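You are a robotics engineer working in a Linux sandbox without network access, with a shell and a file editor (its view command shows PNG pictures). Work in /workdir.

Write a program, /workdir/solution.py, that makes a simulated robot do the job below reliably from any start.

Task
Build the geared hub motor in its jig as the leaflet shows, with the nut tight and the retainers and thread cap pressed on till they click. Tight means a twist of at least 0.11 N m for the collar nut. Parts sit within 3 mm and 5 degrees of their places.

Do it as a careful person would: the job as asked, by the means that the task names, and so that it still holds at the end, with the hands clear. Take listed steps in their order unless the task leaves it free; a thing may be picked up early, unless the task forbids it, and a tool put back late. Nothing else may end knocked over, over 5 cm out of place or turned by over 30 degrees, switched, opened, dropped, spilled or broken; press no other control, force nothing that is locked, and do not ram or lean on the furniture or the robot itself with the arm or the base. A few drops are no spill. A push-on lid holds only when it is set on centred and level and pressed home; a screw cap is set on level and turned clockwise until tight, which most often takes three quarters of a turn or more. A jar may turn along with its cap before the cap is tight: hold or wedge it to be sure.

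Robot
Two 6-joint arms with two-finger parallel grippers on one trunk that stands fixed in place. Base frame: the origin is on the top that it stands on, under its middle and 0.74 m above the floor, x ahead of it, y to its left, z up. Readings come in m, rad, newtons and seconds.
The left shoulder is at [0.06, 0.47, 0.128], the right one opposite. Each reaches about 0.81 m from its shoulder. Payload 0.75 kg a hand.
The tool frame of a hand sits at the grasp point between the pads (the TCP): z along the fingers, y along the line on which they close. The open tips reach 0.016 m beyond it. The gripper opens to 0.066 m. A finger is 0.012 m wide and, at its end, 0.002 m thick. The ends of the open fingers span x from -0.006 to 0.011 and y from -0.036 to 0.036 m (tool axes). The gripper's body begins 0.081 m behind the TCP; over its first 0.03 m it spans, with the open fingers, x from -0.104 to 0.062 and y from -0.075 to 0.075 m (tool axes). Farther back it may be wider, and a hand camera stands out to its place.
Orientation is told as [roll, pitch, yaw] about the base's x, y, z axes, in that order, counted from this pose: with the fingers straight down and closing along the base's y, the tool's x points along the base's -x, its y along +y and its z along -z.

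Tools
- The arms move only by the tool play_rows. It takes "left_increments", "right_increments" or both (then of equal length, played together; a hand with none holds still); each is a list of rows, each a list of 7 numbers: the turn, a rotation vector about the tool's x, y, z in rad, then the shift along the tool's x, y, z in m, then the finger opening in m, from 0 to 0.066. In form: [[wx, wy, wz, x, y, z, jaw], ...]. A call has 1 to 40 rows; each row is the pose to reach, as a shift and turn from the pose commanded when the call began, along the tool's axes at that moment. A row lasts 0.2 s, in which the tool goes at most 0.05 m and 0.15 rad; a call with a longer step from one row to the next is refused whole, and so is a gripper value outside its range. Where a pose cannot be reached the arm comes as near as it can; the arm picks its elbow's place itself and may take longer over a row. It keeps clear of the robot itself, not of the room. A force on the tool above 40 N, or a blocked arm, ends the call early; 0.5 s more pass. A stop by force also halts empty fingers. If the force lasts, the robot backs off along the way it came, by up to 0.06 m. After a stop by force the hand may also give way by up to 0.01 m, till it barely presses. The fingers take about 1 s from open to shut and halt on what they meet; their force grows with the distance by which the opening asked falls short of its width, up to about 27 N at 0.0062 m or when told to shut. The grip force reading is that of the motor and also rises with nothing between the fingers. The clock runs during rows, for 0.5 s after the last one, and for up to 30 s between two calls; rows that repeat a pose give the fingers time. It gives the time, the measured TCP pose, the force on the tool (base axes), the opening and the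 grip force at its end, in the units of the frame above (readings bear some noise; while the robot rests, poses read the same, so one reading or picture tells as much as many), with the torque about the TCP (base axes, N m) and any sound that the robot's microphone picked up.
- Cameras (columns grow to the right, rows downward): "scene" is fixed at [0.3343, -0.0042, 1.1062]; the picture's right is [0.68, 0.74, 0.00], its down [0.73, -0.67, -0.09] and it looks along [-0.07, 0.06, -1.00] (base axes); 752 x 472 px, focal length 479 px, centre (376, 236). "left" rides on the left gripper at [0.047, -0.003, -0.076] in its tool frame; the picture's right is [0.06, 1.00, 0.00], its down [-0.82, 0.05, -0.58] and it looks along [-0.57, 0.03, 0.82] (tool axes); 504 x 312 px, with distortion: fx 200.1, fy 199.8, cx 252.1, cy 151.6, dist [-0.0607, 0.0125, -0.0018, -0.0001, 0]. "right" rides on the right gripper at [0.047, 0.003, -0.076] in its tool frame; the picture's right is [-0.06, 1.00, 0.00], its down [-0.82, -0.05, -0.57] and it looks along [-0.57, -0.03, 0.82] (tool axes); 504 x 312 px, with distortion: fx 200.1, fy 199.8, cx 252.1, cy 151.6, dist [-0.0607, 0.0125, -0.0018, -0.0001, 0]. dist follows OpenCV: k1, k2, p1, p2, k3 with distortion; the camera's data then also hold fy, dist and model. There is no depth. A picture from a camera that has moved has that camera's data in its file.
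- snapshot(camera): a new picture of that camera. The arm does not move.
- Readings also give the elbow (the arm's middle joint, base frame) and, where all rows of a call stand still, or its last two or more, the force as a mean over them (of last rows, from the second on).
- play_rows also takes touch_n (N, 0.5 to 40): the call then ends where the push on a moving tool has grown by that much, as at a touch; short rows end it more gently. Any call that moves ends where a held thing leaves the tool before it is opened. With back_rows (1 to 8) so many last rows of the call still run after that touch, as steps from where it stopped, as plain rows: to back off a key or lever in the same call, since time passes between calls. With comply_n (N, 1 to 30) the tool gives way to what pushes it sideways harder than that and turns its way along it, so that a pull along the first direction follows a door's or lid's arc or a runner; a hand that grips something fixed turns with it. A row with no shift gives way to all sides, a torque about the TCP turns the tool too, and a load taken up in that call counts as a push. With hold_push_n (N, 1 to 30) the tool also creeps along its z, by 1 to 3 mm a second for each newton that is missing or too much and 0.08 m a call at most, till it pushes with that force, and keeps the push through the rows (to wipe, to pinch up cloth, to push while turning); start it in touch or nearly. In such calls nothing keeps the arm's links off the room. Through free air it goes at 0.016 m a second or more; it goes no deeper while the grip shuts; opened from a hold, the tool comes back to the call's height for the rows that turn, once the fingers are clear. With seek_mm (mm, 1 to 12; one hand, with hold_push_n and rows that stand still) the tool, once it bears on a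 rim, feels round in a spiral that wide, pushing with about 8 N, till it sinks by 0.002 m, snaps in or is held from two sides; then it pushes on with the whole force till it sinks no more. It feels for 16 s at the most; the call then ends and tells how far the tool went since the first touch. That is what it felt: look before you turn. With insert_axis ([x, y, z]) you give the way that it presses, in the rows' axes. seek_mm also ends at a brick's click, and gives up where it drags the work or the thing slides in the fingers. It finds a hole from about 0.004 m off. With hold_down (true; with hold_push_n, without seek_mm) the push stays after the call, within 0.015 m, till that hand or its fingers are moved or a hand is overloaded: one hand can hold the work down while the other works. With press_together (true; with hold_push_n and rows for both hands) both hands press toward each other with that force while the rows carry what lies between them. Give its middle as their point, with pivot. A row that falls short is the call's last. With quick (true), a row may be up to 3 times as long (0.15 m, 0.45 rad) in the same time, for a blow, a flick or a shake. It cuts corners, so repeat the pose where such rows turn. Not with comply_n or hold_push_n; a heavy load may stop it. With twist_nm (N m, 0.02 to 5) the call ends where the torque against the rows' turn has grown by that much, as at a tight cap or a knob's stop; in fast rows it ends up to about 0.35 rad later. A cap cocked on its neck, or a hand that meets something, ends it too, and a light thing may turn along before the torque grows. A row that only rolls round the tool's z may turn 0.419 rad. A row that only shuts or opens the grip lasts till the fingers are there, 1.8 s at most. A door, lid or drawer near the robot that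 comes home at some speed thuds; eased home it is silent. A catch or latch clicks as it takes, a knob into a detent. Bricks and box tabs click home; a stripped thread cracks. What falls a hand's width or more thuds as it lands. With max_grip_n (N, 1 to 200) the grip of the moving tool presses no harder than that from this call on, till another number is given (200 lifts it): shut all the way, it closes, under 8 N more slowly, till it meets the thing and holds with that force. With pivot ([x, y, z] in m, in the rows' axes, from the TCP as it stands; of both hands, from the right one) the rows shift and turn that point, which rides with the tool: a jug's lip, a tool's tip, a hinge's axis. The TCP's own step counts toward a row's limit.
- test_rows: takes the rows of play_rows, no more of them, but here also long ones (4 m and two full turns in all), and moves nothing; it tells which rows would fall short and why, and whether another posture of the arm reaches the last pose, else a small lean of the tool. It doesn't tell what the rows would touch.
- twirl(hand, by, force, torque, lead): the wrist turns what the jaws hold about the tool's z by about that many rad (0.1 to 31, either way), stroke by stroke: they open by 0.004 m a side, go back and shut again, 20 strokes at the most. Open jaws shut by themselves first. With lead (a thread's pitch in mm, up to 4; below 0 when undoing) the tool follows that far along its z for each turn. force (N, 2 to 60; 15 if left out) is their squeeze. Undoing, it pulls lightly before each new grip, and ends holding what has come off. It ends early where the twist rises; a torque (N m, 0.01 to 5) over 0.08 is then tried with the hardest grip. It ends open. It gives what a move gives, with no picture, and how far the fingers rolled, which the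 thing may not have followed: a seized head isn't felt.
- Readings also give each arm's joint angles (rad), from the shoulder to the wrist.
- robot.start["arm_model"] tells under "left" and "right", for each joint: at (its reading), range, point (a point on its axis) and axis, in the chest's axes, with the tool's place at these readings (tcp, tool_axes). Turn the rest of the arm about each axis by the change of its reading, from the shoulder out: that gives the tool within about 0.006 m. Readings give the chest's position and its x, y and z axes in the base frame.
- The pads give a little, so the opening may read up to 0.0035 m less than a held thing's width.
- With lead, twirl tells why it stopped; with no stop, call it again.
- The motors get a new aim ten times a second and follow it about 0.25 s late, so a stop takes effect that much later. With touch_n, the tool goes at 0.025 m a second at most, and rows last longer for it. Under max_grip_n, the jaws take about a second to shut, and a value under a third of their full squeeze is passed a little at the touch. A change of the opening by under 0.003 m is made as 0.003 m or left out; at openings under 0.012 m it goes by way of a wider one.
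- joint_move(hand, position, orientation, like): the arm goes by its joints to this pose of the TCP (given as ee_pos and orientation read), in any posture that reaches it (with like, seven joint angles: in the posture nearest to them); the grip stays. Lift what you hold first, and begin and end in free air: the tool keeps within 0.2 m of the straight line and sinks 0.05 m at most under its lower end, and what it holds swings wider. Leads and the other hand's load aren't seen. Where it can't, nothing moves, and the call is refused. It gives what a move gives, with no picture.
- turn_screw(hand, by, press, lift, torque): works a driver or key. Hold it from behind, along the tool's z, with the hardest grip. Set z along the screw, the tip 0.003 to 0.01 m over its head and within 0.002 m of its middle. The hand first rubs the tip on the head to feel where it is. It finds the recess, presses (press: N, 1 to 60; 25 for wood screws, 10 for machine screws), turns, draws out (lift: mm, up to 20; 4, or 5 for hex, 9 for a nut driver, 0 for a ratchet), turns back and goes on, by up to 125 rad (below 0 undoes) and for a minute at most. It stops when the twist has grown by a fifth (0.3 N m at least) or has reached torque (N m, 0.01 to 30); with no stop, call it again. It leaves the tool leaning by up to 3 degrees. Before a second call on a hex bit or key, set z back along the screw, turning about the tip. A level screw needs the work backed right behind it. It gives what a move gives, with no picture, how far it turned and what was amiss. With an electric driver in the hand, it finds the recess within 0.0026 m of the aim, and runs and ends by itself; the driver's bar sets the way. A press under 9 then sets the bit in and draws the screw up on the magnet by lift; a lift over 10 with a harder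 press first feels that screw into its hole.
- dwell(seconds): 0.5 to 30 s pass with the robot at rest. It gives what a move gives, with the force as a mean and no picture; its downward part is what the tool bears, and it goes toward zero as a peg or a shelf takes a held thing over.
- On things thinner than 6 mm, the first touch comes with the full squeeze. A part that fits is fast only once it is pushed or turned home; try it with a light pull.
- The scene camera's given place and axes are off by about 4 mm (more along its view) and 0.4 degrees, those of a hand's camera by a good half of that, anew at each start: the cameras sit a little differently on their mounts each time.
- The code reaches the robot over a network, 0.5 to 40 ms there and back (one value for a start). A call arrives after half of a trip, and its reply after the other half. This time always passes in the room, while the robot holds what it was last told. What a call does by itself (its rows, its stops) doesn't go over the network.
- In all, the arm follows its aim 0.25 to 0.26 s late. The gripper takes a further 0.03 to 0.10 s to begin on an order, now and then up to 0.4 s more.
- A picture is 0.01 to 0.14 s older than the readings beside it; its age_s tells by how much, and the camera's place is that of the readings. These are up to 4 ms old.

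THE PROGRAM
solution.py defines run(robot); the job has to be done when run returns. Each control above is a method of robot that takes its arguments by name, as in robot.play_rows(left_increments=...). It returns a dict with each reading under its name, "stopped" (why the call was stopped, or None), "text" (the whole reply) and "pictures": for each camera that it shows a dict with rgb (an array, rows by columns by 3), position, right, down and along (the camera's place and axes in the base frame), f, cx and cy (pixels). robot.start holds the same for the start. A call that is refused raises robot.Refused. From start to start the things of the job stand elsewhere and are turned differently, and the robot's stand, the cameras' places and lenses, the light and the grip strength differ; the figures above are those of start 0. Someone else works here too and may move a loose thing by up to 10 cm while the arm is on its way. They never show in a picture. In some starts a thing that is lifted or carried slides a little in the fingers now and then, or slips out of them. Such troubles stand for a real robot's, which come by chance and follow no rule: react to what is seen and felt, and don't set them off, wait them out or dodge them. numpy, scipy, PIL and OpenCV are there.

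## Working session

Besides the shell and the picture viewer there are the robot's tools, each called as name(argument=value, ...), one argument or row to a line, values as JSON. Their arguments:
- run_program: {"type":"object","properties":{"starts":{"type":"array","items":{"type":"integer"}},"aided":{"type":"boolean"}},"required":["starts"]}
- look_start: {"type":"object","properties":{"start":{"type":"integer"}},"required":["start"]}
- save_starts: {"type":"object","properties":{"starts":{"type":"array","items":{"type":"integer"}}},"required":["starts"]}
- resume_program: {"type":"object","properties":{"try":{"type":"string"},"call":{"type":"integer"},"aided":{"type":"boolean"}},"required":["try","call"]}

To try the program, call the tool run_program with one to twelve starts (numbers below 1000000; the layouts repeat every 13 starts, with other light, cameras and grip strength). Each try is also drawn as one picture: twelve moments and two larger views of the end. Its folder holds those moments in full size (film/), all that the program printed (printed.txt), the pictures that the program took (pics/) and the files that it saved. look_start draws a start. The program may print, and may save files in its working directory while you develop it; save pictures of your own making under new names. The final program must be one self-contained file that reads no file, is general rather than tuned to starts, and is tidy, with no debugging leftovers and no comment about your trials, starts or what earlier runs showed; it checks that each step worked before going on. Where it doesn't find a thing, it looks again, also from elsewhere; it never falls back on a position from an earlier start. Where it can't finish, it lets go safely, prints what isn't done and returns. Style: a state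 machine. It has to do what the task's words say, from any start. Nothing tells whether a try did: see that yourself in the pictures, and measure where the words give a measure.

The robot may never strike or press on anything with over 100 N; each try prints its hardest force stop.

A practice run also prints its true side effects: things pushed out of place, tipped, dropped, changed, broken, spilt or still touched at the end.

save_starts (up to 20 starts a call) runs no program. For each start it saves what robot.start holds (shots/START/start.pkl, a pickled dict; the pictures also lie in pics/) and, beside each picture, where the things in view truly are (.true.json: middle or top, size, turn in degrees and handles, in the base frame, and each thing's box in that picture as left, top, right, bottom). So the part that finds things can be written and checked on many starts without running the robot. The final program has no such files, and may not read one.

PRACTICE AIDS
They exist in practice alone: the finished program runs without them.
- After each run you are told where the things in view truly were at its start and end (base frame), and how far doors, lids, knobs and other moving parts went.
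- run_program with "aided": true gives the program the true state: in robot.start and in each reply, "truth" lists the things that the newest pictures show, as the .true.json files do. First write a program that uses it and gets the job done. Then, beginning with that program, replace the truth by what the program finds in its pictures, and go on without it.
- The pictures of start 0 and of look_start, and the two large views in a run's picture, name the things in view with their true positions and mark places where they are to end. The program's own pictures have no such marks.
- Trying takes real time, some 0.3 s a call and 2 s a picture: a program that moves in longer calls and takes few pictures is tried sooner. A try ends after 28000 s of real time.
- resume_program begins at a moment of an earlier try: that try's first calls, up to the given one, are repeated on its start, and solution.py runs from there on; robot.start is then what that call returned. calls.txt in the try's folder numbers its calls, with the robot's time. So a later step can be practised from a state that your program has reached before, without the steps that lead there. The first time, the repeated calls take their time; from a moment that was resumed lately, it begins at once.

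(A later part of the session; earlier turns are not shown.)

```bash
cd /workdir && ls && md5sum v/final_064.py solution.py
```

```text
build.py
cam.py
dev.py
devlib.py
ed.py
ev.py
exp
fing.py
fing2.py
fit1.py
hf.py
kin.py
lg.py
lib0.py
mv.py
pics
prof.py
prof2.py
prof3.py
refine.py
rf.py
runs
setshape.py
sfm.py
shots
sl.py
solution.py
src
src_044
src_047
src_048
src_050
src_052
src_056
src_061
src_063
src_064
src_old
start0
t1.py
t10.py
t11.py
t12.py
t13.py
t14.py
t15.py
t16.py
t17.py
t18.py
t19.py
t2.py
t20.py
t21.py
t22.py
t23.py
t24.py
t25.py
t26.py
t27.py
t28.py
t29.py
t3.py
t30.py
t31.py
t32.py
t33.py
t34.py
t35.py
t36.py
t37.py
t38.py
t39.py
t4.py
t40.py
t41.py
t42.py
t43.py
t44.py
t45.py
t46.py
t47.py
t48.py
t49.py
t5.py
t50.py
t51.py
t52.py
t53.py
t54.py
t55.py
t56.py
t57.py
t57b.py
t58.py
t59.py
t6.py
t60.py
t61.py
t62.py
t63.py
t64.py
t65.py
t66.py
t67.py
t68.py
t69.py
t7.py
t70.py
t71.py
t72.py
t73.py
t74.py
t75.py
t76.py
t77.py
t78.py
t79.py
t8.py
t80.py
t81.py
t82.py
t83.py
t84.py
t85.py
t9.py
tf.py
tools.py
tp.py
v
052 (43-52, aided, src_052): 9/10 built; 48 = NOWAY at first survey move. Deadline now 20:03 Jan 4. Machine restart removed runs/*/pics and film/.
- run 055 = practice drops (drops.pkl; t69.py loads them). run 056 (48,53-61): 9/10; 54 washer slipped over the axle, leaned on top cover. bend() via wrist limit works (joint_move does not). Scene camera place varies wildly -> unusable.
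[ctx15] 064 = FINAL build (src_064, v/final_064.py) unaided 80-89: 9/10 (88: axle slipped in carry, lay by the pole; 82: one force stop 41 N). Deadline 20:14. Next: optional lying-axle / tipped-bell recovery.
34851592ab24b416976dce5d49e1161f  v/final_064.py
2d6e7b9e89f2abab1f50094c041633d5  solution.py
```

```bash
cd /workdir && diff -r src_064 src | head -400; cat exp/slip.py
```

```text
diff -r src_064/37_find.py src/37_find.py
62a63,68
> def nearest_views(views, point, count=5):
>     """The views that show a point largest and most from above."""
>     seeing = [view for view in views if view.sees(point[None], 15)[0] and view.pose.p[2] > point[2]]
>     return sorted(seeing, key=lambda view: np.linalg.norm(view.pose.p - point) ** 2 / (view.pose.p - point)[2])[:count]
> 
> 
126a133,180
> 
> 
> # Places along a fallen axle (mm), and how much it counts that they gleam and that they are dull grey.
> AXLE_MARKS = np.array([(z, 1, 0) for z in (4, 11, 20, 30, 44, 55, 70, 85, 100, 115, 130, 145, 154)]
>                       + [(-12, -1, 0), (-5, -1, 0), (49.5, -3, 0), (165, 0, 1), (172, 0, 1), (180, 0, 1), (192, -1, 0), (200, -1, 0)])
> 
> 
> class FallenAxle:
>     """The best of some guesses at an axle's two ends: its shaft gleams, its collar is black and its thread is dull."""
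> 
>     def __init__(self, views, guesses):
>         axes = unit(guesses[:, 1:] - guesses[:, :1])
>         points, total, count = guesses[:, :1] + (AXLE_MARKS[:, :1] * axes + 4 * UP) * MM, 0, 0
>         for view in views:
>             aside, seen = 8 * MM * unit(np.cross(axes, points - view.pose.p)), view.sees(points)
>             middle, *sides = (sample(view.smooth(), view.pixels(points + k * aside)) for k in (0, -1, 1))
>             gleam = ramp((middle - np.maximum(*sides))[..., 0], 0, 50)
>             dull = ramp((np.maximum(*sides) - middle)[..., 1], 0, 30) * ramp(middle[..., 0] / (middle[..., 1] + 1), 0.7, 0.9)
>             total, count = total + seen * (gleam * AXLE_MARKS[:, 1] + dull * AXLE_MARKS[:, 2]), count + seen
>         merits = (total / np.maximum(count, 2)).sum(1) / 16 - 0.35
>         self.views, self.ends, self.support = views, guesses[merits.argmax()], merits.max()
>         x, y, z = axes[merits.argmax(), 0]
>         self.pose = Pose(self.ends[0], turn(UP * np.arctan2(y, x)) @ turn([0, np.arccos(z), 0]))
> 
>     def refined(self):
>         """The best fit nearby, either way round."""
>         chance, fits, length = np.random.default_rng(0), [], self.ends[1] - self.ends[0]
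>         for ends in (self.ends, self.ends[::-1] - 0.15 * length):
>             for spread in np.array([2, 2, 1.5, 1, 0.7, 0.5]) * MM:
>                 steps = chance.normal(0, spread, (400, 2, 3)) + chance.normal(0, 6 * spread, (400, 1, 1)) * unit(length)
>                 fits.append(FallenAxle(self.views, np.vstack([[ends], ends + steps])))
>                 ends = fits[-1].ends
>         return max(fits, key=lambda fit: fit.support)
> 
> 
> def fallen_axles(views, posts):
>     """Fits of a fallen axle along the straight edges that some views show beside the posts."""
>     chance, fits = np.random.default_rng(0), []
>     for view in views:
>         lines = cv2.createLineSegmentDetector().detect(view.rgb[..., 0].copy())[0].reshape(-1, 2, 2)
>         for rays in view.rays(lines[np.linalg.norm(lines[:, 0] - lines[:, 1], axis=1) > 25]) @ view.pose.R.T:
>             heights = 11 * MM + chance.uniform(0, 0.07, (2, 200, 1)) * (np.arange(200) >= 40)[:, None]
>             first, last = view.pose.p + (rays / rays[:, 2:])[:, None] * (heights - view.pose.p[2])
>             middles, axes = (first + last) / 2 - 4 * MM * UP, unit(last - first) * chance.choice([-1, 1], (200, 1))
>             feet, near = middles - chance.uniform(0.07, 0.13, (200, 1)) * axes, nearest_views(views, middles[0], 3)
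>             if near and rays[:, 2].max() < -0.5 and gaps_aside(*middles[0, :2], posts).min() > -8 * MM:
>                 fits.append(FallenAxle(near, np.stack([feet, feet + SHAPES["axle"].height * axes], 1)))
>     return [fit.refined() for fit in sorted(fits, key=lambda fit: -fit.support)[:6]]
diff -r src_064/60_job.py src/60_job.py
19a20
>     twist: float = 5            # the step by which it is turned if it will not go in
26c27
<     "axle": Grip(12, 160, 1.6, spare=30, period=90, prod=4),
---
>     "axle": Grip(12, 160, 1.6, spare=30, period=90, twist=18, prod=4),
137a139,143
>     def swings(self):
>         """A toppled axle is lifted by its top in a light grip, in which it swings upright."""
>         return self.toppled and self.kind == "axle"
> 
>     @property
139,141c145,147
<         """The pose to grip the part in: a slight tilt is taken out, about the place of the grip."""
<         rise = UP * GRIPS[self.kind].height * MM
<         return self.pose if self.toppled else upright(self.pose.apply(rise) - rise, yaw_of(self.pose))
---
>         """The pose to grip the part in: a tilt that will not last is taken out, about the place of the grip."""
>         rise = UP * (GRIPS[self.kind].height + 10 * self.swings) * MM
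>         return self.pose if self.toppled and not self.swings else upright(self.pose.apply(rise) - rise, azimuth_of(self.pose))
154c160,161
<         ends = [(self.pose.apply(UP * z), radius) for _, radius, *levels in self.shape.tubes for z in levels[not self.toppled:]]
---
>         ends = [(self.pose.apply(UP * z), radius) for _, radius, bottom, top in self.shape.tubes
>                 for z in np.linspace(top, bottom, 1 + self.toppled + 10 * self.swings)]
diff -r src_064/70_cell.py src/70_cell.py
21,26d20
< def nearest_views(views, point, count=5):
<     """The views that show a point largest and most from above."""
<     seeing = [view for view in views if view.sees(point[None], 15)[0] and view.pose.p[2] > point[2]]
<     return sorted(seeing, key=lambda view: np.linalg.norm(view.pose.p - point) ** 2 / (view.pose.p - point)[2])[:count]
< 
< 
256a251
>         fits = fallen_axles(views, self.fixed) if kind == "axle" else []
259,261c254,255
<                 fit = self.fit_fallen(Part(kind, Pose(point - UP * SHAPES[kind].height / 2)), nearest_views(views, point, 3))
<                 if fit.support > LEAST_SUPPORT:
<                     yield LEAST_LIKENESS + fit.support, Part(kind, fit.pose, Status.ASTRAY)
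---
>                 fits.append(self.fit_fallen(Part(kind, Pose(point - UP * SHAPES[kind].height / 2)), nearest_views(views, point, 3)))
>         return [(LEAST_LIKENESS + fit.support, Part(kind, fit.pose, Status.ASTRAY)) for fit in fits if fit.support > LEAST_SUPPORT]
272a267,270
>         if part.kind == "axle":
>             fit = FallenAxle(views, np.array([[part.pose.p, part.top]])).refined() if part.swings else self.fit_standing(part, views)
>             part.pose = fit.pose
>             return fit.support
diff -r src_064/80_plan.py src/80_plan.py
74c74
<     height = max(grip.height * MM, 2 * MM if part.status is Status.ASTRAY else 1.2 * MM - part.pose.p[2])
---
>     height = max(grip.height * MM, 2 * MM if part.status is Status.ASTRAY and not part.swings else 1.2 * MM - part.stand.p[2])
143c143
<         return max(GRIPS[part.kind].lift * MM, on_axle * (AXLE_TOP * MM + HOVER - part.pose.p[2]))
---
>         return max(GRIPS[part.kind].lift * MM - part.swings * part.stand.p[2], on_axle * (AXLE_TOP * MM + HOVER - part.pose.p[2]))
148c148,149
<         return self.merits(arm, hold, frames, posts, opening(part.kind), grip.facets, weight=grip.weight, slack=self.slack)
---
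>         every = 180 if part.swings else grip.facets
>         return self.merits(arm, hold, frames, posts, opening(part.kind), every, weight=grip.weight, slack=self.slack)
170c171
<     def direct(self, step):
---
>     def direct(self, step, parts):
172c173
<         parts, seats = self.cell.having(step.kind, Status.LOOSE), self.seats(step)
---
>         seats = self.seats(step)
diff -r src_064/90_machine.py src/90_machine.py
28,30c28,30
< # What is tried when a part will not go in: a shift (mm) and a turn (degrees). After each round it is set aside and taken anew.
< NUDGES = [(0, 0, 0), (0, 0, 0), (1.2, 0, 5), (-1.2, 0, -5), (0, 1.2, 10), (0, -1.2, -10),
<           (0, 0, 0), (0, 0, 0), (1.7, 1.7, 15), (-1.7, -1.7, -15), (1.7, -1.7, 3), (-1.7, 1.7, -3)]
---
> # What is tried when a part will not go in: a shift (mm) and a turn (steps). After each round it is set aside and taken anew.
> NUDGES = [(0, 0, 0), (0, 0, 0), (1.2, 0, 1), (-1.2, 0, -1), (0, 1.2, 2), (0, -1.2, -2),
>           (0, 0, 0), (0, 0, 2.5), (1.7, 1.7, 1.5), (-1.7, -1.7, -1.5), (1.7, -1.7, 0.5), (-1.7, 1.7, -0.5)]
32a33
> LIGHT_GRIP = 8
109c110,111
<         astray, loose = (self.cell.having(step.kind, status) for status in (Status.ASTRAY, Status.LOOSE))
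---
>         parts = self.cell.having(step.kind, Status.ASTRAY) or self.cell.having(step.kind, Status.LOOSE)
>         ready = parts[0].status is Status.LOOSE or parts[0].swings
111c113
<             self.plan = (None if astray else self.planner.direct(step)) or self.planner.detour(step, (astray + loose)[0])
---
>             self.plan = (ready and self.planner.direct(step, parts)) or self.planner.detour(step, parts[0])
114c116
<         return self.lose((astray + loose)[0], "lies where no arm can take it")
---
>         return self.lose(parts[0], "lies where no arm can take it")
152,155c154,158
<         fit = self.cell.fit_standing(part, [self.cell.look(arm)])
<         if fit.support < LEAST_SUPPORT:
<             return self.lose(part)
<         part.pose = fit.pose
---
>         if not part.swings:
>             fit = self.cell.fit_standing(part, [self.cell.look(arm)])
>             if fit.support < LEAST_SUPPORT:
>                 return self.lose(part)
>             part.pose = fit.pose
157c160
<             part.home = upright(fit.pose.p, yaw_of(fit.pose))
---
>             part.home = upright(part.pose.p, yaw_of(part.pose))
183c186
<         arm.grip(0.0, grip.force)
---
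>         arm.grip(0.0, LIGHT_GRIP if part.swings else grip.force)
189c192
<         hold = (view.pose @ arm.model.fingers).inverse() @ part.pose
---
>         hold = (view.pose @ arm.model.fingers).inverse() @ (part.stand if part.swings else part.pose)
197c200,202
<         self.plan.held, part.status, self.touched = hold, Status.HELD, False
---
>         self.plan.held, part.status, self.touched = hold, Status.HELD, part.swings
>         if part.swings:
>             arm.grip(0.0)
234c239
<         return self.plan.hand(z, twist * DEG).moved(np.array([x, y, 0]) * MM)
---
>         return self.plan.hand(z, twist * GRIPS[self.part.kind].twist * DEG).moved(np.array([x, y, 0]) * MM)
KINDS={'gear':.3,'retainer':.3,'bearing':.5,'seal':.6,'spacer':.6,'washer':.6,'nut':.6,'cap':.6}
def EXPERIMENT(B):
    rng=np.random.default_rng(int(abs(B.robot.start['left_ee_pos'][1])*1e4)+SEED); _rows=Arm.rows; _follow=Arm.follow; cut={}; had=set()
    def rows(self,aims):
        r=_rows(self,aims)
        if 'k' in cut:
            for row in r[self.hand+'_increments'][-3:]: row[6]=min(.066,cut['k'])
        return r
    def follow(self,path,learn=True):
        if B.state is State.CARRY and B.done not in had and len(path)>5:
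            had.add(B.done)
            if rng.random()<KINDS.get(B.step.kind,0):
                share=rng.uniform(0,.9); cut['k']=self.width+.006; T.events.append('%dDROP'%B.done)
                try: _follow(self,(path[:max(int(len(path)*share),1)]+[path[int(len(path)*share)]]*2)[:38],False)
                finally: cut.clear()
                log('  DROP',B.step.kind,'%.2f'%share,np.round(B.carried().p*1e3))
                raise Setback('dropped')
        _follow(self,path,learn)
    Arm.rows=rows; Arm.follow=follow; _give=Builder.give_up
    def give_up(self):
        if 0 and not self.cell.having(self.step.kind,Status.HELD):
            log('  LOST',self.step.kind,self.trouble); T.events.append('%dLOST'%self.done)
            for p in self.cell.having(self.step.kind,Status.ASTRAY)[:1]: self.cell.parts.remove(p)
            if self.step.kind not in self.cell.missing(): self.cell.parts.remove(self.cell.having(self.step.kind,Status.LOOSE)[-1])
            self.cell.parts.append(Part(self.step.kind,self.planner.seats(self.step)[0].pose,Status.FITTED))
            if self.step.kind in('seal','washer','spacer'): return _give(self)
            self.done+=1; self.begin_step(); return State.CHOOSE
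        return _give(self)
    Builder.give_up=give_up; PATIENCE[State.SEARCH]=3
    B.run()
SEED=0
```

```bash
cd /workdir && cat src/90_machine.py
```

```text
# ---------------------------------------------------------------- the state machine

class State(enum.Enum):
    SURVEY = enum.auto()
    CHOOSE = enum.auto()
    SEARCH = enum.auto()
    INSPECT = enum.auto()
    REACH = enum.auto()
    GRASP = enum.auto()
    CARRY = enum.auto()
    ALIGN = enum.auto()
    INSERT = enum.auto()
    RELEASE = enum.auto()
    CHECK = enum.auto()
    PRESS = enum.auto()
    TIGHTEN = enum.auto()
    SET_ASIDE = enum.auto()
    REVIEW = enum.auto()
    RECOVER = enum.auto()
    FINISH = enum.auto()


# How often a state may be entered for one step.
PATIENCE = {State.SURVEY: 3, State.CHOOSE: 30, State.SEARCH: 9, State.ALIGN: 36, State.INSERT: 22, State.PRESS: 7, State.TIGHTEN: 4}
USUAL_PATIENCE = 14
# What is tried when a part will not go in: a shift (mm) and a turn (steps). After each round it is set aside and taken anew.
NUDGES = [(0, 0, 0), (0, 0, 0), (1.2, 0, 1), (-1.2, 0, -1), (0, 1.2, 2), (0, -1.2, -2),
          (0, 0, 0), (0, 0, 2.5), (1.7, 1.7, 1.5), (-1.7, -1.7, -1.5), (1.7, -1.7, 0.5), (-1.7, 1.7, -0.5)]
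ROUND = 6
LIGHT_PUSH, FIRM_PUSH, HARD_PUSH = 4.5, 13, 27
LIGHT_GRIP = 8
SEAT_TOLERANCE, TILT_TOLERANCE, PRESSABLE_TILT = 2.2 * MM, 4 * DEG, 16 * DEG
STROKE = 240 * DEG
# Setbacks, and what a fit raises where its pictures show too little.
TROUBLES = (Setback, ValueError, IndexError, cv2.error)


class Builder:
    """Takes the steps of the leaflet in their order. Each state is a method that returns the next one."""

    def __init__(self, robot):
        self.robot = robot
        self.cell = Cell(robot)
        self.planner = Planner(self.cell)
        self.state, self.done, self.trouble, self.abandoned = State.SURVEY, 0, None, False
        self.begin_step()

    def begin_step(self):
        self.visits = dict.fromkeys(State, 0)
        self.plan, self.lost, self.leads, self.touched, self.fastened = None, None, [], False, False
        self.searches, self.misses, self.nudges, self.unseen, self.height = 0, 0, 0, 0, 0.0
        self.planner.barred.clear()
        for arm in self.cell.arms.values():
            arm.sounds.clear()

    def run(self):
        while self.state is not State.FINISH:
            self.visits[self.state] += 1
            if self.visits[self.state] > PATIENCE.get(self.state, USUAL_PATIENCE):
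                self.state = self.give_up()
                continue
            try:
                self.state = getattr(self, self.state.name.lower())()
            except (*TROUBLES, self.robot.Refused) as trouble:
                self.state, self.trouble = State.RECOVER, str(trouble)
        self.finish()

    @property
    def step(self):
        return STEPS[self.done]

    @property
    def arm(self):
        return self.plan.arm

    @property
    def part(self):
        return self.plan.part

    @property
    def seat(self):
        return self.plan.seat

    # ---- finding the parts

    def survey(self):
        """Look over the bench from above, then from lower down between the things, and learn the arms' errors on the way."""
        cell = self.cell
        shift = np.array([0.015, 0, 0.01]) * (self.visits[State.SURVEY] - 1)
        for arm in cell.arms.values():
            arm.bend()
        views = cell.sweep(HIGH_VIEWS, shift)
        cell.calibrate(views)
        cell.take_stock(views)
        if not {"axle", "bell", "shell"} & set(cell.missing()):
            views += cell.sweep(LOW_VIEWS, shift)
            cell.calibrate(views)
            cell.take_stock(views)
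        return State.SURVEY if {"jig", "axle", "bell", "shell"} & set(cell.missing()) else State.CHOOSE

    def choose(self):
        """Plan the next step. A part that lies astray or out of reach first goes to a better place."""
        if self.abandoned or self.done == len(STEPS):
            return State.FINISH
        step = self.step
        if step.kind in self.cell.missing():
            return State.INSPECT if self.leads else State.SEARCH
        parts = self.cell.having(step.kind, Status.ASTRAY) or self.cell.having(step.kind, Status.LOOSE)
        ready = parts[0].status is Status.LOOSE or parts[0].swings
        for self.planner.slack in (1.0, 0.2):
            self.plan = (ready and self.planner.direct(step, parts)) or self.planner.detour(step, parts[0])
            if self.plan:
                return State.REACH
        return self.lose(parts[0], "lies where no arm can take it")

    def search(self):
        """Look for a missing part: round the place where it was last seen, then all over the bench."""
        cell, kind = self.cell, self.step.kind
        self.searches += 1
        point = (self.lost or cell.having("jig")[0]).pose.p * [1, 1, 0.4]
        if self.searches % 3 == 1:
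            self.leads = cell.leads(kind, cell.sight(point, 0.27, count=3), point, point[:2] - 0.18, point[:2] + 0.18)
        else:
            stations = LOW_VIEWS if self.searches % 2 else HIGH_VIEWS
            self.leads = cell.leads(kind, cell.sweep(stations, np.array([0.005, 0, 0]) * self.searches), point)
        return State.CHOOSE

    def inspect(self):
        """Look closely at what may be the missing part. The longer it has been missing, the less is asked."""
        cell, part = self.cell, self.leads.pop(0)
        part.home = part.home or self.lost and self.lost.home
        cell.admit(part)
        support = cell.confirm(part, cell.sight(part.middle, 0.13 + part.shape.radius + part.shape.height / 2, count=3))
        if support < (0.58 if part.status is Status.ASTRAY and part.shape.radius < SMALL else 0.33) * 0.92 ** self.searches:
            cell.dismiss(part)
        return State.CHOOSE

    def lose(self, part, how="was not where it should be"):
        self.cell.dismiss(part)
        self.trouble, self.lost, self.plan = f"the {part.kind} {how}", part, None
        self.leads, self.searches, self.misses = [], 0, 0
        return State.SEARCH

    # ---- taking a part

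    def reach(self):
        """Bring the open hand over the part, and see whether it is still there."""
        arm, part, grasp = self.arm, self.part, self.plan.grasp
        self.cell.make_way_for(arm)
        arm.jaw = opening(part.kind)
        arm.travel(grasp.moved(self.planner.lift(part) * (UP - at_height(grasp.R[:, 2], 0))), self.cell.posts())
        if not part.swings:
            fit = self.cell.fit_standing(part, [self.cell.look(arm)])
            if fit.support < LEAST_SUPPORT:
                return self.lose(part)
            part.pose = fit.pose
        if part.status is Status.LOOSE:
            part.home = upright(part.pose.p, yaw_of(part.pose))
        if strides(grasp, self.plan.grasp, 5 * MM, 8 * DEG) > 1:
            return State.CHOOSE
        for further in (0, 2 * MM, 4 * MM):
            grasp = self.plan.grasp.moved(further * heading(arm.bearing(part.pose.p)))
            if arm.may_go(*(self.over(grasp, by) for by in np.linspace(self.planner.lift(part), 0, 5))):
                self.plan.held = grasp.inverse() @ part.stand
                return State.GRASP
        self.planner.barred += [self.plan.grasp] * 2
        return State.CHOOSE

    def over(self, pose, by):
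        """Where the hand goes to from a grip: a part on a peg or in a seat has to rise straight."""
        return self.arm.over(pose, by) if self.part.pose.p[2] < 4 * MM else raised(pose, by)

    def grasp(self):
        """Take the part, a little deeper after each miss, and lift it."""
        arm, part, grip = self.arm, self.part, GRIPS[self.part.kind]
        goal = raised(self.plan.grasp, -0.7 * MM * self.misses)
        above = self.over(goal, np.max(part.posts(), 0)[2] - goal.apply(TIP)[2] + 7 * MM)
        arm.line(above)
        arm.settle(above, across=1.5 * MM, tries=2)
        arm.line(goal, 0.006)
        if arm.pose.p[2] - goal.p[2] > 4.5 * MM:
            raise Setback(f"the fingers met something on their way to the {part.kind}")
        arm.settle(goal, across=1 * MM, height=1 * MM, tries=5)
        arm.grip(0.0, LIGHT_GRIP if part.swings else grip.force)
        if not self.holding():
            self.misses += 1
            raise Setback(f"the fingers did not get the {part.kind}")
        view = self.cell.look(arm)
        self.cell.follow([part], [view], standing_freedom(part, 2 * MM))
        hold = (view.pose @ arm.model.fingers).inverse() @ (part.stand if part.swings else part.pose)
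        if not grip.offset:
            hold.p[1] -= hold.apply(UP * grip.height * MM)[1]
        lifted, arm.slack.weight = self.over(arm.pose, self.planner.lift(part)), grip.weight
        arm.line(lifted, 0.008)
        if lifted.p[2] - arm.pose.p[2] > 14 * MM:
            arm.line(goal, 0.008, learn=False)
            raise Setback(f"the {part.kind} would not come free")
        self.plan.held, part.status, self.touched = hold, Status.HELD, part.swings
        if part.swings:
            arm.grip(0.0)
        return State.CARRY

    def holding(self):
        return self.arm.jaw == 0 and abs(self.arm.width - GRIPS[self.part.kind].width * MM) < 4 * MM

    def carried(self):
        """Where the part is, as far as the hand can tell."""
        return self.arm.pose @ self.plan.hold

    def look_at_hold(self):
        """Measure how the part sits in the fingers."""
        arm, part = self.arm, self.part
        if not self.holding():
            raise Setback(f"the {part.kind} has left the fingers")
        view = self.cell.look(arm)
        hand = view.pose @ arm.model.fingers
        part.pose = hand @ self.plan.held
        fit = self.cell.fit_held(part, hand, view, self.touched)
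        if fit.support > LEAST_SUPPORT:
            part.pose, self.plan.held = fit.pose, hand.inverse() @ fit.pose
        arm.load = load_balls(part.shape, self.plan.held)
        return view

    # ---- fitting a part

    def carry(self):
        self.look_at_hold()
        if not self.planner.turn_anew(self.plan):
            self.trouble = f"the {self.part.kind} cannot be fitted as it is held"
            return State.SET_ASIDE
        self.height = self.seat.step.entry * MM
        self.arm.travel(self.plan.hand(self.height + HOVER), self.cell.posts(), 0.7)
        return State.ALIGN

    def nudged(self, z):
        x, y, twist = NUDGES[self.nudges % len(NUDGES)]
        return self.plan.hand(z, twist * GRIPS[self.part.kind].twist * DEG).moved(np.array([x, y, 0]) * MM)

    def align(self):
        """Bring the part level and centred just over where it has to go in."""
        arm, view = self.arm, self.look_at_hold()
        if self.seat.base.kind == "carrier" and self.nudges:
            self.cell.follow_carrier([view], 0.5)
        if self.seat.miss(self.carried().p) > 6 * MM and self.height < self.seat.step.entry * MM - 1 * MM:
            arm.rise(self.seat.step.entry * MM + HOVER - self.carried().p[2])
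            self.height = self.seat.step.entry * MM
        near = self.nudged(self.height + 3.5 * MM)
        if tilt_of(self.seat.pose.inverse() @ self.carried()) > 4 * DEG and self.visits[State.ALIGN] % 3:
            arm.line(raised(near, 6 * MM), 0.005)
            return State.ALIGN
        arm.line(near, 0.004)
        arm.settle(near, self.plan.hold.p, tries=4)
        return State.INSERT

    def insert(self):
        """Feel the part into its opening with a light push, then take it down more firmly and in longer steps."""
        arm, step, point = self.arm, self.seat.step, self.plan.hold.p
        started = (step.started + 0.1 * (self.nudges % ROUND)) * MM
        firm, self.touched = min(FIRM_PUSH, GRIPS[step.kind].force / 2), True
        for floor, stride, most in ((max(started - 0.8 * MM, self.height - 3 * MM), GENTLE_STRIDE, LIGHT_PUSH),
                                    (self.height - 8 * MM, GENTLE_STRIDE, firm), (0, 8 * MM, firm)):
            arm.feed(self.nudged, point, max(floor, step.let_go * MM), stride, most)
            z = self.carried().p[2]
            if z > floor + 0.8 * MM:
                break
        if z < started:
            return State.RELEASE
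        self.trouble = f"the {step.kind} would not go in"
        self.height = min(z, step.entry * MM)
        arm.line(self.nudged(self.height + 9 * MM), 0.004, learn=False)
        return self.try_again(State.ALIGN)

    def try_again(self, state):
        self.nudges += 1
        return state if self.nudges % ROUND else State.SET_ASIDE

    def release(self):
        arm, part, seat = self.arm, self.part, self.seat
        held = self.carried()
        if seat.step.base == "bench":
            part.pose, part.status = upright(at_height(held.p, seat.pose.p[2]), yaw_of(held)), Status.LOOSE
        else:
            part.pose, part.status = seat.at(held.p[2]) @ upright((0, 0, 0), yaw_of(held) - yaw_of(seat.pose)), Status.FITTED
        self.unseen = 0
        arm.ease()
        arm.unload(opening(part.kind))
        arm.line(self.plan.hand(seat.step.entry * MM + HOVER), 0.012, learn=False)
        if tilt_of(self.plan.slant) > TILT_TOLERANCE:
            self.lose(part, "would not stand upright")
            self.leads = [part]
            return State.INSPECT
        return State.CHECK if part.status is Status.FITTED else State.REVIEW

    def look_at_work(self, low, high):
        """Views of the work between two heights; the axle and the carrier are followed in them."""
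        cell = self.cell
        middle = at_height(cell.having("jig")[0].pose.p, (low + high) / 2)
        views = cell.sight(middle, 0.135 + high - middle[2], self.arm, 2 + 2 * self.unseen)
        if self.step.kind != "axle":
            cell.follow_axle(views)
        if self.step.base == "carrier":
            cell.follow_carrier(views)
        return views

    def review(self):
        """See anew where the seat is, before a part that was set aside is tried again."""
        views = self.look_at_work(self.step.entry * MM, self.step.entry * MM)
        if self.step.base not in ("axle", "carrier"):
            self.cell.follow(self.cell.having(self.step.base, Status.FITTED), views, freedom([1 * MM, 1 * MM, 0]))
        return State.CHOOSE

    def check(self):
        """See how the part sits, and what it still needs."""
        step, part, seat = self.step, self.part, self.seat
        self.fastened |= any("snap" in sound for arm in self.cell.arms.values() for sound in arm.sounds)
        secured = self.fastened or step.fastening in (Fastening.NONE, Fastening.PUSH)
        left_at, yaw = max(part.pose.p[2], step.seat * MM), yaw_of(part.pose)
        top = (step.seat * MM if part.kind == "shell" else left_at) + part.shape.height
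        axle_next = secured and any(later.base == "axle" for later in STEPS[self.done + 1:][:1])
        views = self.look_at_work(top, max(top, AXLE_TOP * MM * axle_next))
        heights = np.linspace(step.seat * MM, left_at, int((left_at - step.seat * MM) / 0.005 + 1.7))
        fit = self.cell.fit_seated(part, [seat.at(z) @ upright((0, 0, 0), yaw - yaw_of(seat.pose)) for z in heights], views)
        if fit.support < LEAST_SUPPORT:
            self.unseen += 1
            return State.CHECK if self.unseen < 2 else self.lose(part)
        part.pose, self.trouble = fit.pose, f"the {part.kind} would not go home"
        tilt = tilt_of(fit.pose) - 0.6 * MM / part.shape.radius
        levelled = step.fastening is Fastening.PUSH and self.visits[State.PRESS] < 3
        if not self.fastened and (seat.miss(fit.pose.p) > 4 * MM or tilt > (PRESSABLE_TILT if levelled else TILT_TOLERANCE)):
            part.status = Status.ASTRAY
            return State.CHOOSE
        if step.fastening is Fastening.THREAD and not secured:
            return State.TIGHTEN
        if not secured or fit.pose.p[2] > step.seat * MM + SEAT_TOLERANCE or (levelled and tilt > TILT_TOLERANCE):
            return State.PRESS
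        home = at_height(fit.pose.p, step.seat * MM)
        part.pose = Pose(home, fit.pose.R) if part.kind == "axle" else upright(home, yaw_of(fit.pose))
        self.done, self.trouble = self.done + 1, None
        self.begin_step()
        return State.CHOOSE

    def press(self):
        """Push the part home with the fingertips."""
        step, part = self.step, self.part
        top, floor = part.top, step.seat * MM + part.shape.height
        clear = max(top[2] + 0.015, step.entry * MM + HOVER)
        arm, hold = self.planner.prod(part, floor, clear)

        def track(z):
            return Pose(at_height(top, z)) @ hold.inverse()

        self.plan.arm = arm
        self.cell.make_way_for(arm)
        arm.grip(GRIPS[part.kind].prod * MM)
        arm.travel(track(clear), self.cell.posts())
        self.cell.look(arm)
        arm.line(track(top[2] + 4 * MM), 0.005)
        arm.settle(track(top[2] + 4 * MM), hold.p)
        most = HARD_PUSH + 3 * (self.visits[State.PRESS] > 1)
        arm.feed(track, hold.p, floor, 4 * MM, most, most if step.fastening is Fastening.CLICK else FIRM_PUSH)
        part.pose = raised(part.pose, min(arm.pose.apply(hold.p)[2] - top[2], 0))
        arm.ease()
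        arm.line(track(clear), 0.012, learn=False)
        return State.CHECK

    def tighten(self):
        """Turn the nut down stroke by stroke with an upright hand, until the twist says that it is tight."""
        nut, seat = self.part, self.step.seat * MM
        arm = self.plan.arm = self.planner.wrench(nut)
        self.cell.make_way_for(arm)
        arm.jaw = opening("nut")
        azimuth = arm.bearing(nut.top) + STROKE / 2
        azimuth += wrap(yaw_of(nut.pose) - azimuth, 60 * DEG)
        arm.travel(hand_at(at_height(nut.top, AXLE_TOP * MM + 0.016), attitude(azimuth), NUT_AXIS), self.cell.posts())
        self.cell.follow([nut], [self.cell.look(arm)], freedom([1 * MM, 1 * MM, 0.5 * MM], [0, 0, 12 * DEG]))
        azimuth += wrap(yaw_of(nut.pose) - azimuth, 60 * DEG)
        for stroke in range(13):
            goal = hand_at(nut.pose.p + UP * 5.5 * MM, attitude(azimuth), NUT_AXIS)
            if stroke == 0:
                arm.line(goal, 0.005)
            arm.settle(goal, NUT_AXIS, across=1 * MM, height=1.2 * MM)
            arm.grip(0.0)
            if not self.holding():
                raise Setback("the fingers did not get the nut by its flats")
            turned = self.stroke(nut.pose.p[2] - seat > 3 * MM)
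            z = max(seat, nut.pose.p[2] - THREAD_PITCH * turned / (2 * np.pi))
            nut.pose = upright(at_height(nut.pose.p, z), yaw_of(nut.pose) - turned)
            arm.grip(opening("nut"))
            if self.fastened:
                break
            azimuth += wrap(yaw_of(nut.pose) - azimuth, 60 * DEG)
            arm.spin(-turned)
        arm.rise(0.035)
        return State.CHECK

    def stroke(self, running_free):
        """One clockwise stroke; the steps get shorter as the twist grows."""
        arm, turned, twist = self.arm, 0.0, 0.0
        while turned < STROKE - 1 * DEG or twist > 0.1 and turned < STROKE + 30 * DEG:
            by = (6 if twist > 0.1 else 120 if running_free else 20) * DEG
            arm.spin(by)
            turned, twist = turned + by, arm.torque[2]
            if twist > TIGHT:
                arm.play([arm.aim] * 4)
                if arm.torque[2] > TIGHT - 0.02:
                    self.fastened = True
                    arm.spin(-2 * DEG)
                    break
        return turned

    # ---- when something goes wrong

    def guided(self):
        """Whether the held part is on the way into its seat."""
        point = self.carried().p
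        return self.seat.miss(point) < 6 * MM and point[2] < self.seat.step.entry * MM + 2 * HOVER

    def set_aside(self):
        """Take the held part to the bench, which sets it level again."""
        if self.guided():
            self.arm.line(self.plan.hand(self.seat.step.entry * MM + HOVER), 0.008, learn=False)
        self.part.pose = self.carried()
        self.plan = self.planner.detour(self.step, self.part, self.plan) or self.plan
        return State.CARRY

    def recover(self):
        """Back off, and go on from what the hand has."""
        if self.plan is None:
            return State.CHOOSE if self.cell.having("jig") else State.SURVEY
        arm, part = self.arm, self.part
        if part.status is not Status.HELD:
            if arm.jaw == 0:
                arm.unload(opening(part.kind))
            arm.line(self.over(arm.pose, 0.03), 0.01, learn=False)
            if part.status is Status.FITTED:
                return State.CHECK
            self.planner.barred.append(self.plan.grasp)
            return State.CHOOSE if self.misses < 3 else self.lose(part)
        part.pose, guided, self.touched = self.carried(), self.guided(), True
        if self.holding():
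            self.height = min(part.pose.p[2], self.seat.step.entry * MM)
            arm.rise(0.01)
            return self.try_again(State.ALIGN if guided else State.CARRY)
        if guided:
            return State.RELEASE
        arm.unload(opening(part.kind))
        arm.rise(0.02)
        return self.lose(part, "slipped out of the fingers")

    def give_up(self):
        """End the work; a part that is still held is first taken to the bench."""
        self.trouble = self.trouble or f"too many tries to {self.state.name.lower()}"
        if self.abandoned or not self.cell.having(self.step.kind, Status.HELD):
            return State.FINISH
        self.abandoned, self.visits = True, dict.fromkeys(State, 0)
        return State.SET_ASIDE

    def let_go(self):
        """Lower the held part until it bears on something, and open the hand."""
        arm, start = self.arm, self.carried()
        arm.feed(lambda z: raised(start, z - start.p[2]) @ self.plan.hold.inverse(), self.plan.hold.p, 0.0, 6 * MM, LIGHT_PUSH)
        self.part.pose, self.part.status = self.carried(), Status.ASTRAY
        arm.ease()
        arm.unload(opening(self.part.kind))
        arm.rise(0.04)

    def finish(self):
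        """Clear the hands away, and say what is not done."""
        chores = [functools.partial(self.cell.park, arm) for arm in sorted(self.cell.arms.values(), key=lambda arm: abs(arm.pose.p[1]))]
        for chore in [self.let_go] * any(part.status is Status.HELD for part in self.cell.parts) + chores:
            try:
                chore()
            except (*TROUBLES, self.robot.Refused) as trouble:
                print(f"While clearing the hands away, {trouble}.")
        if self.done < len(STEPS):
            print(f"Stopped: {self.trouble}. Not fitted: {', '.join(step.kind for step in STEPS[self.done:])}.")
        else:
            print("The hub motor is built.")


def run(robot):
    Builder(robot).run()
```

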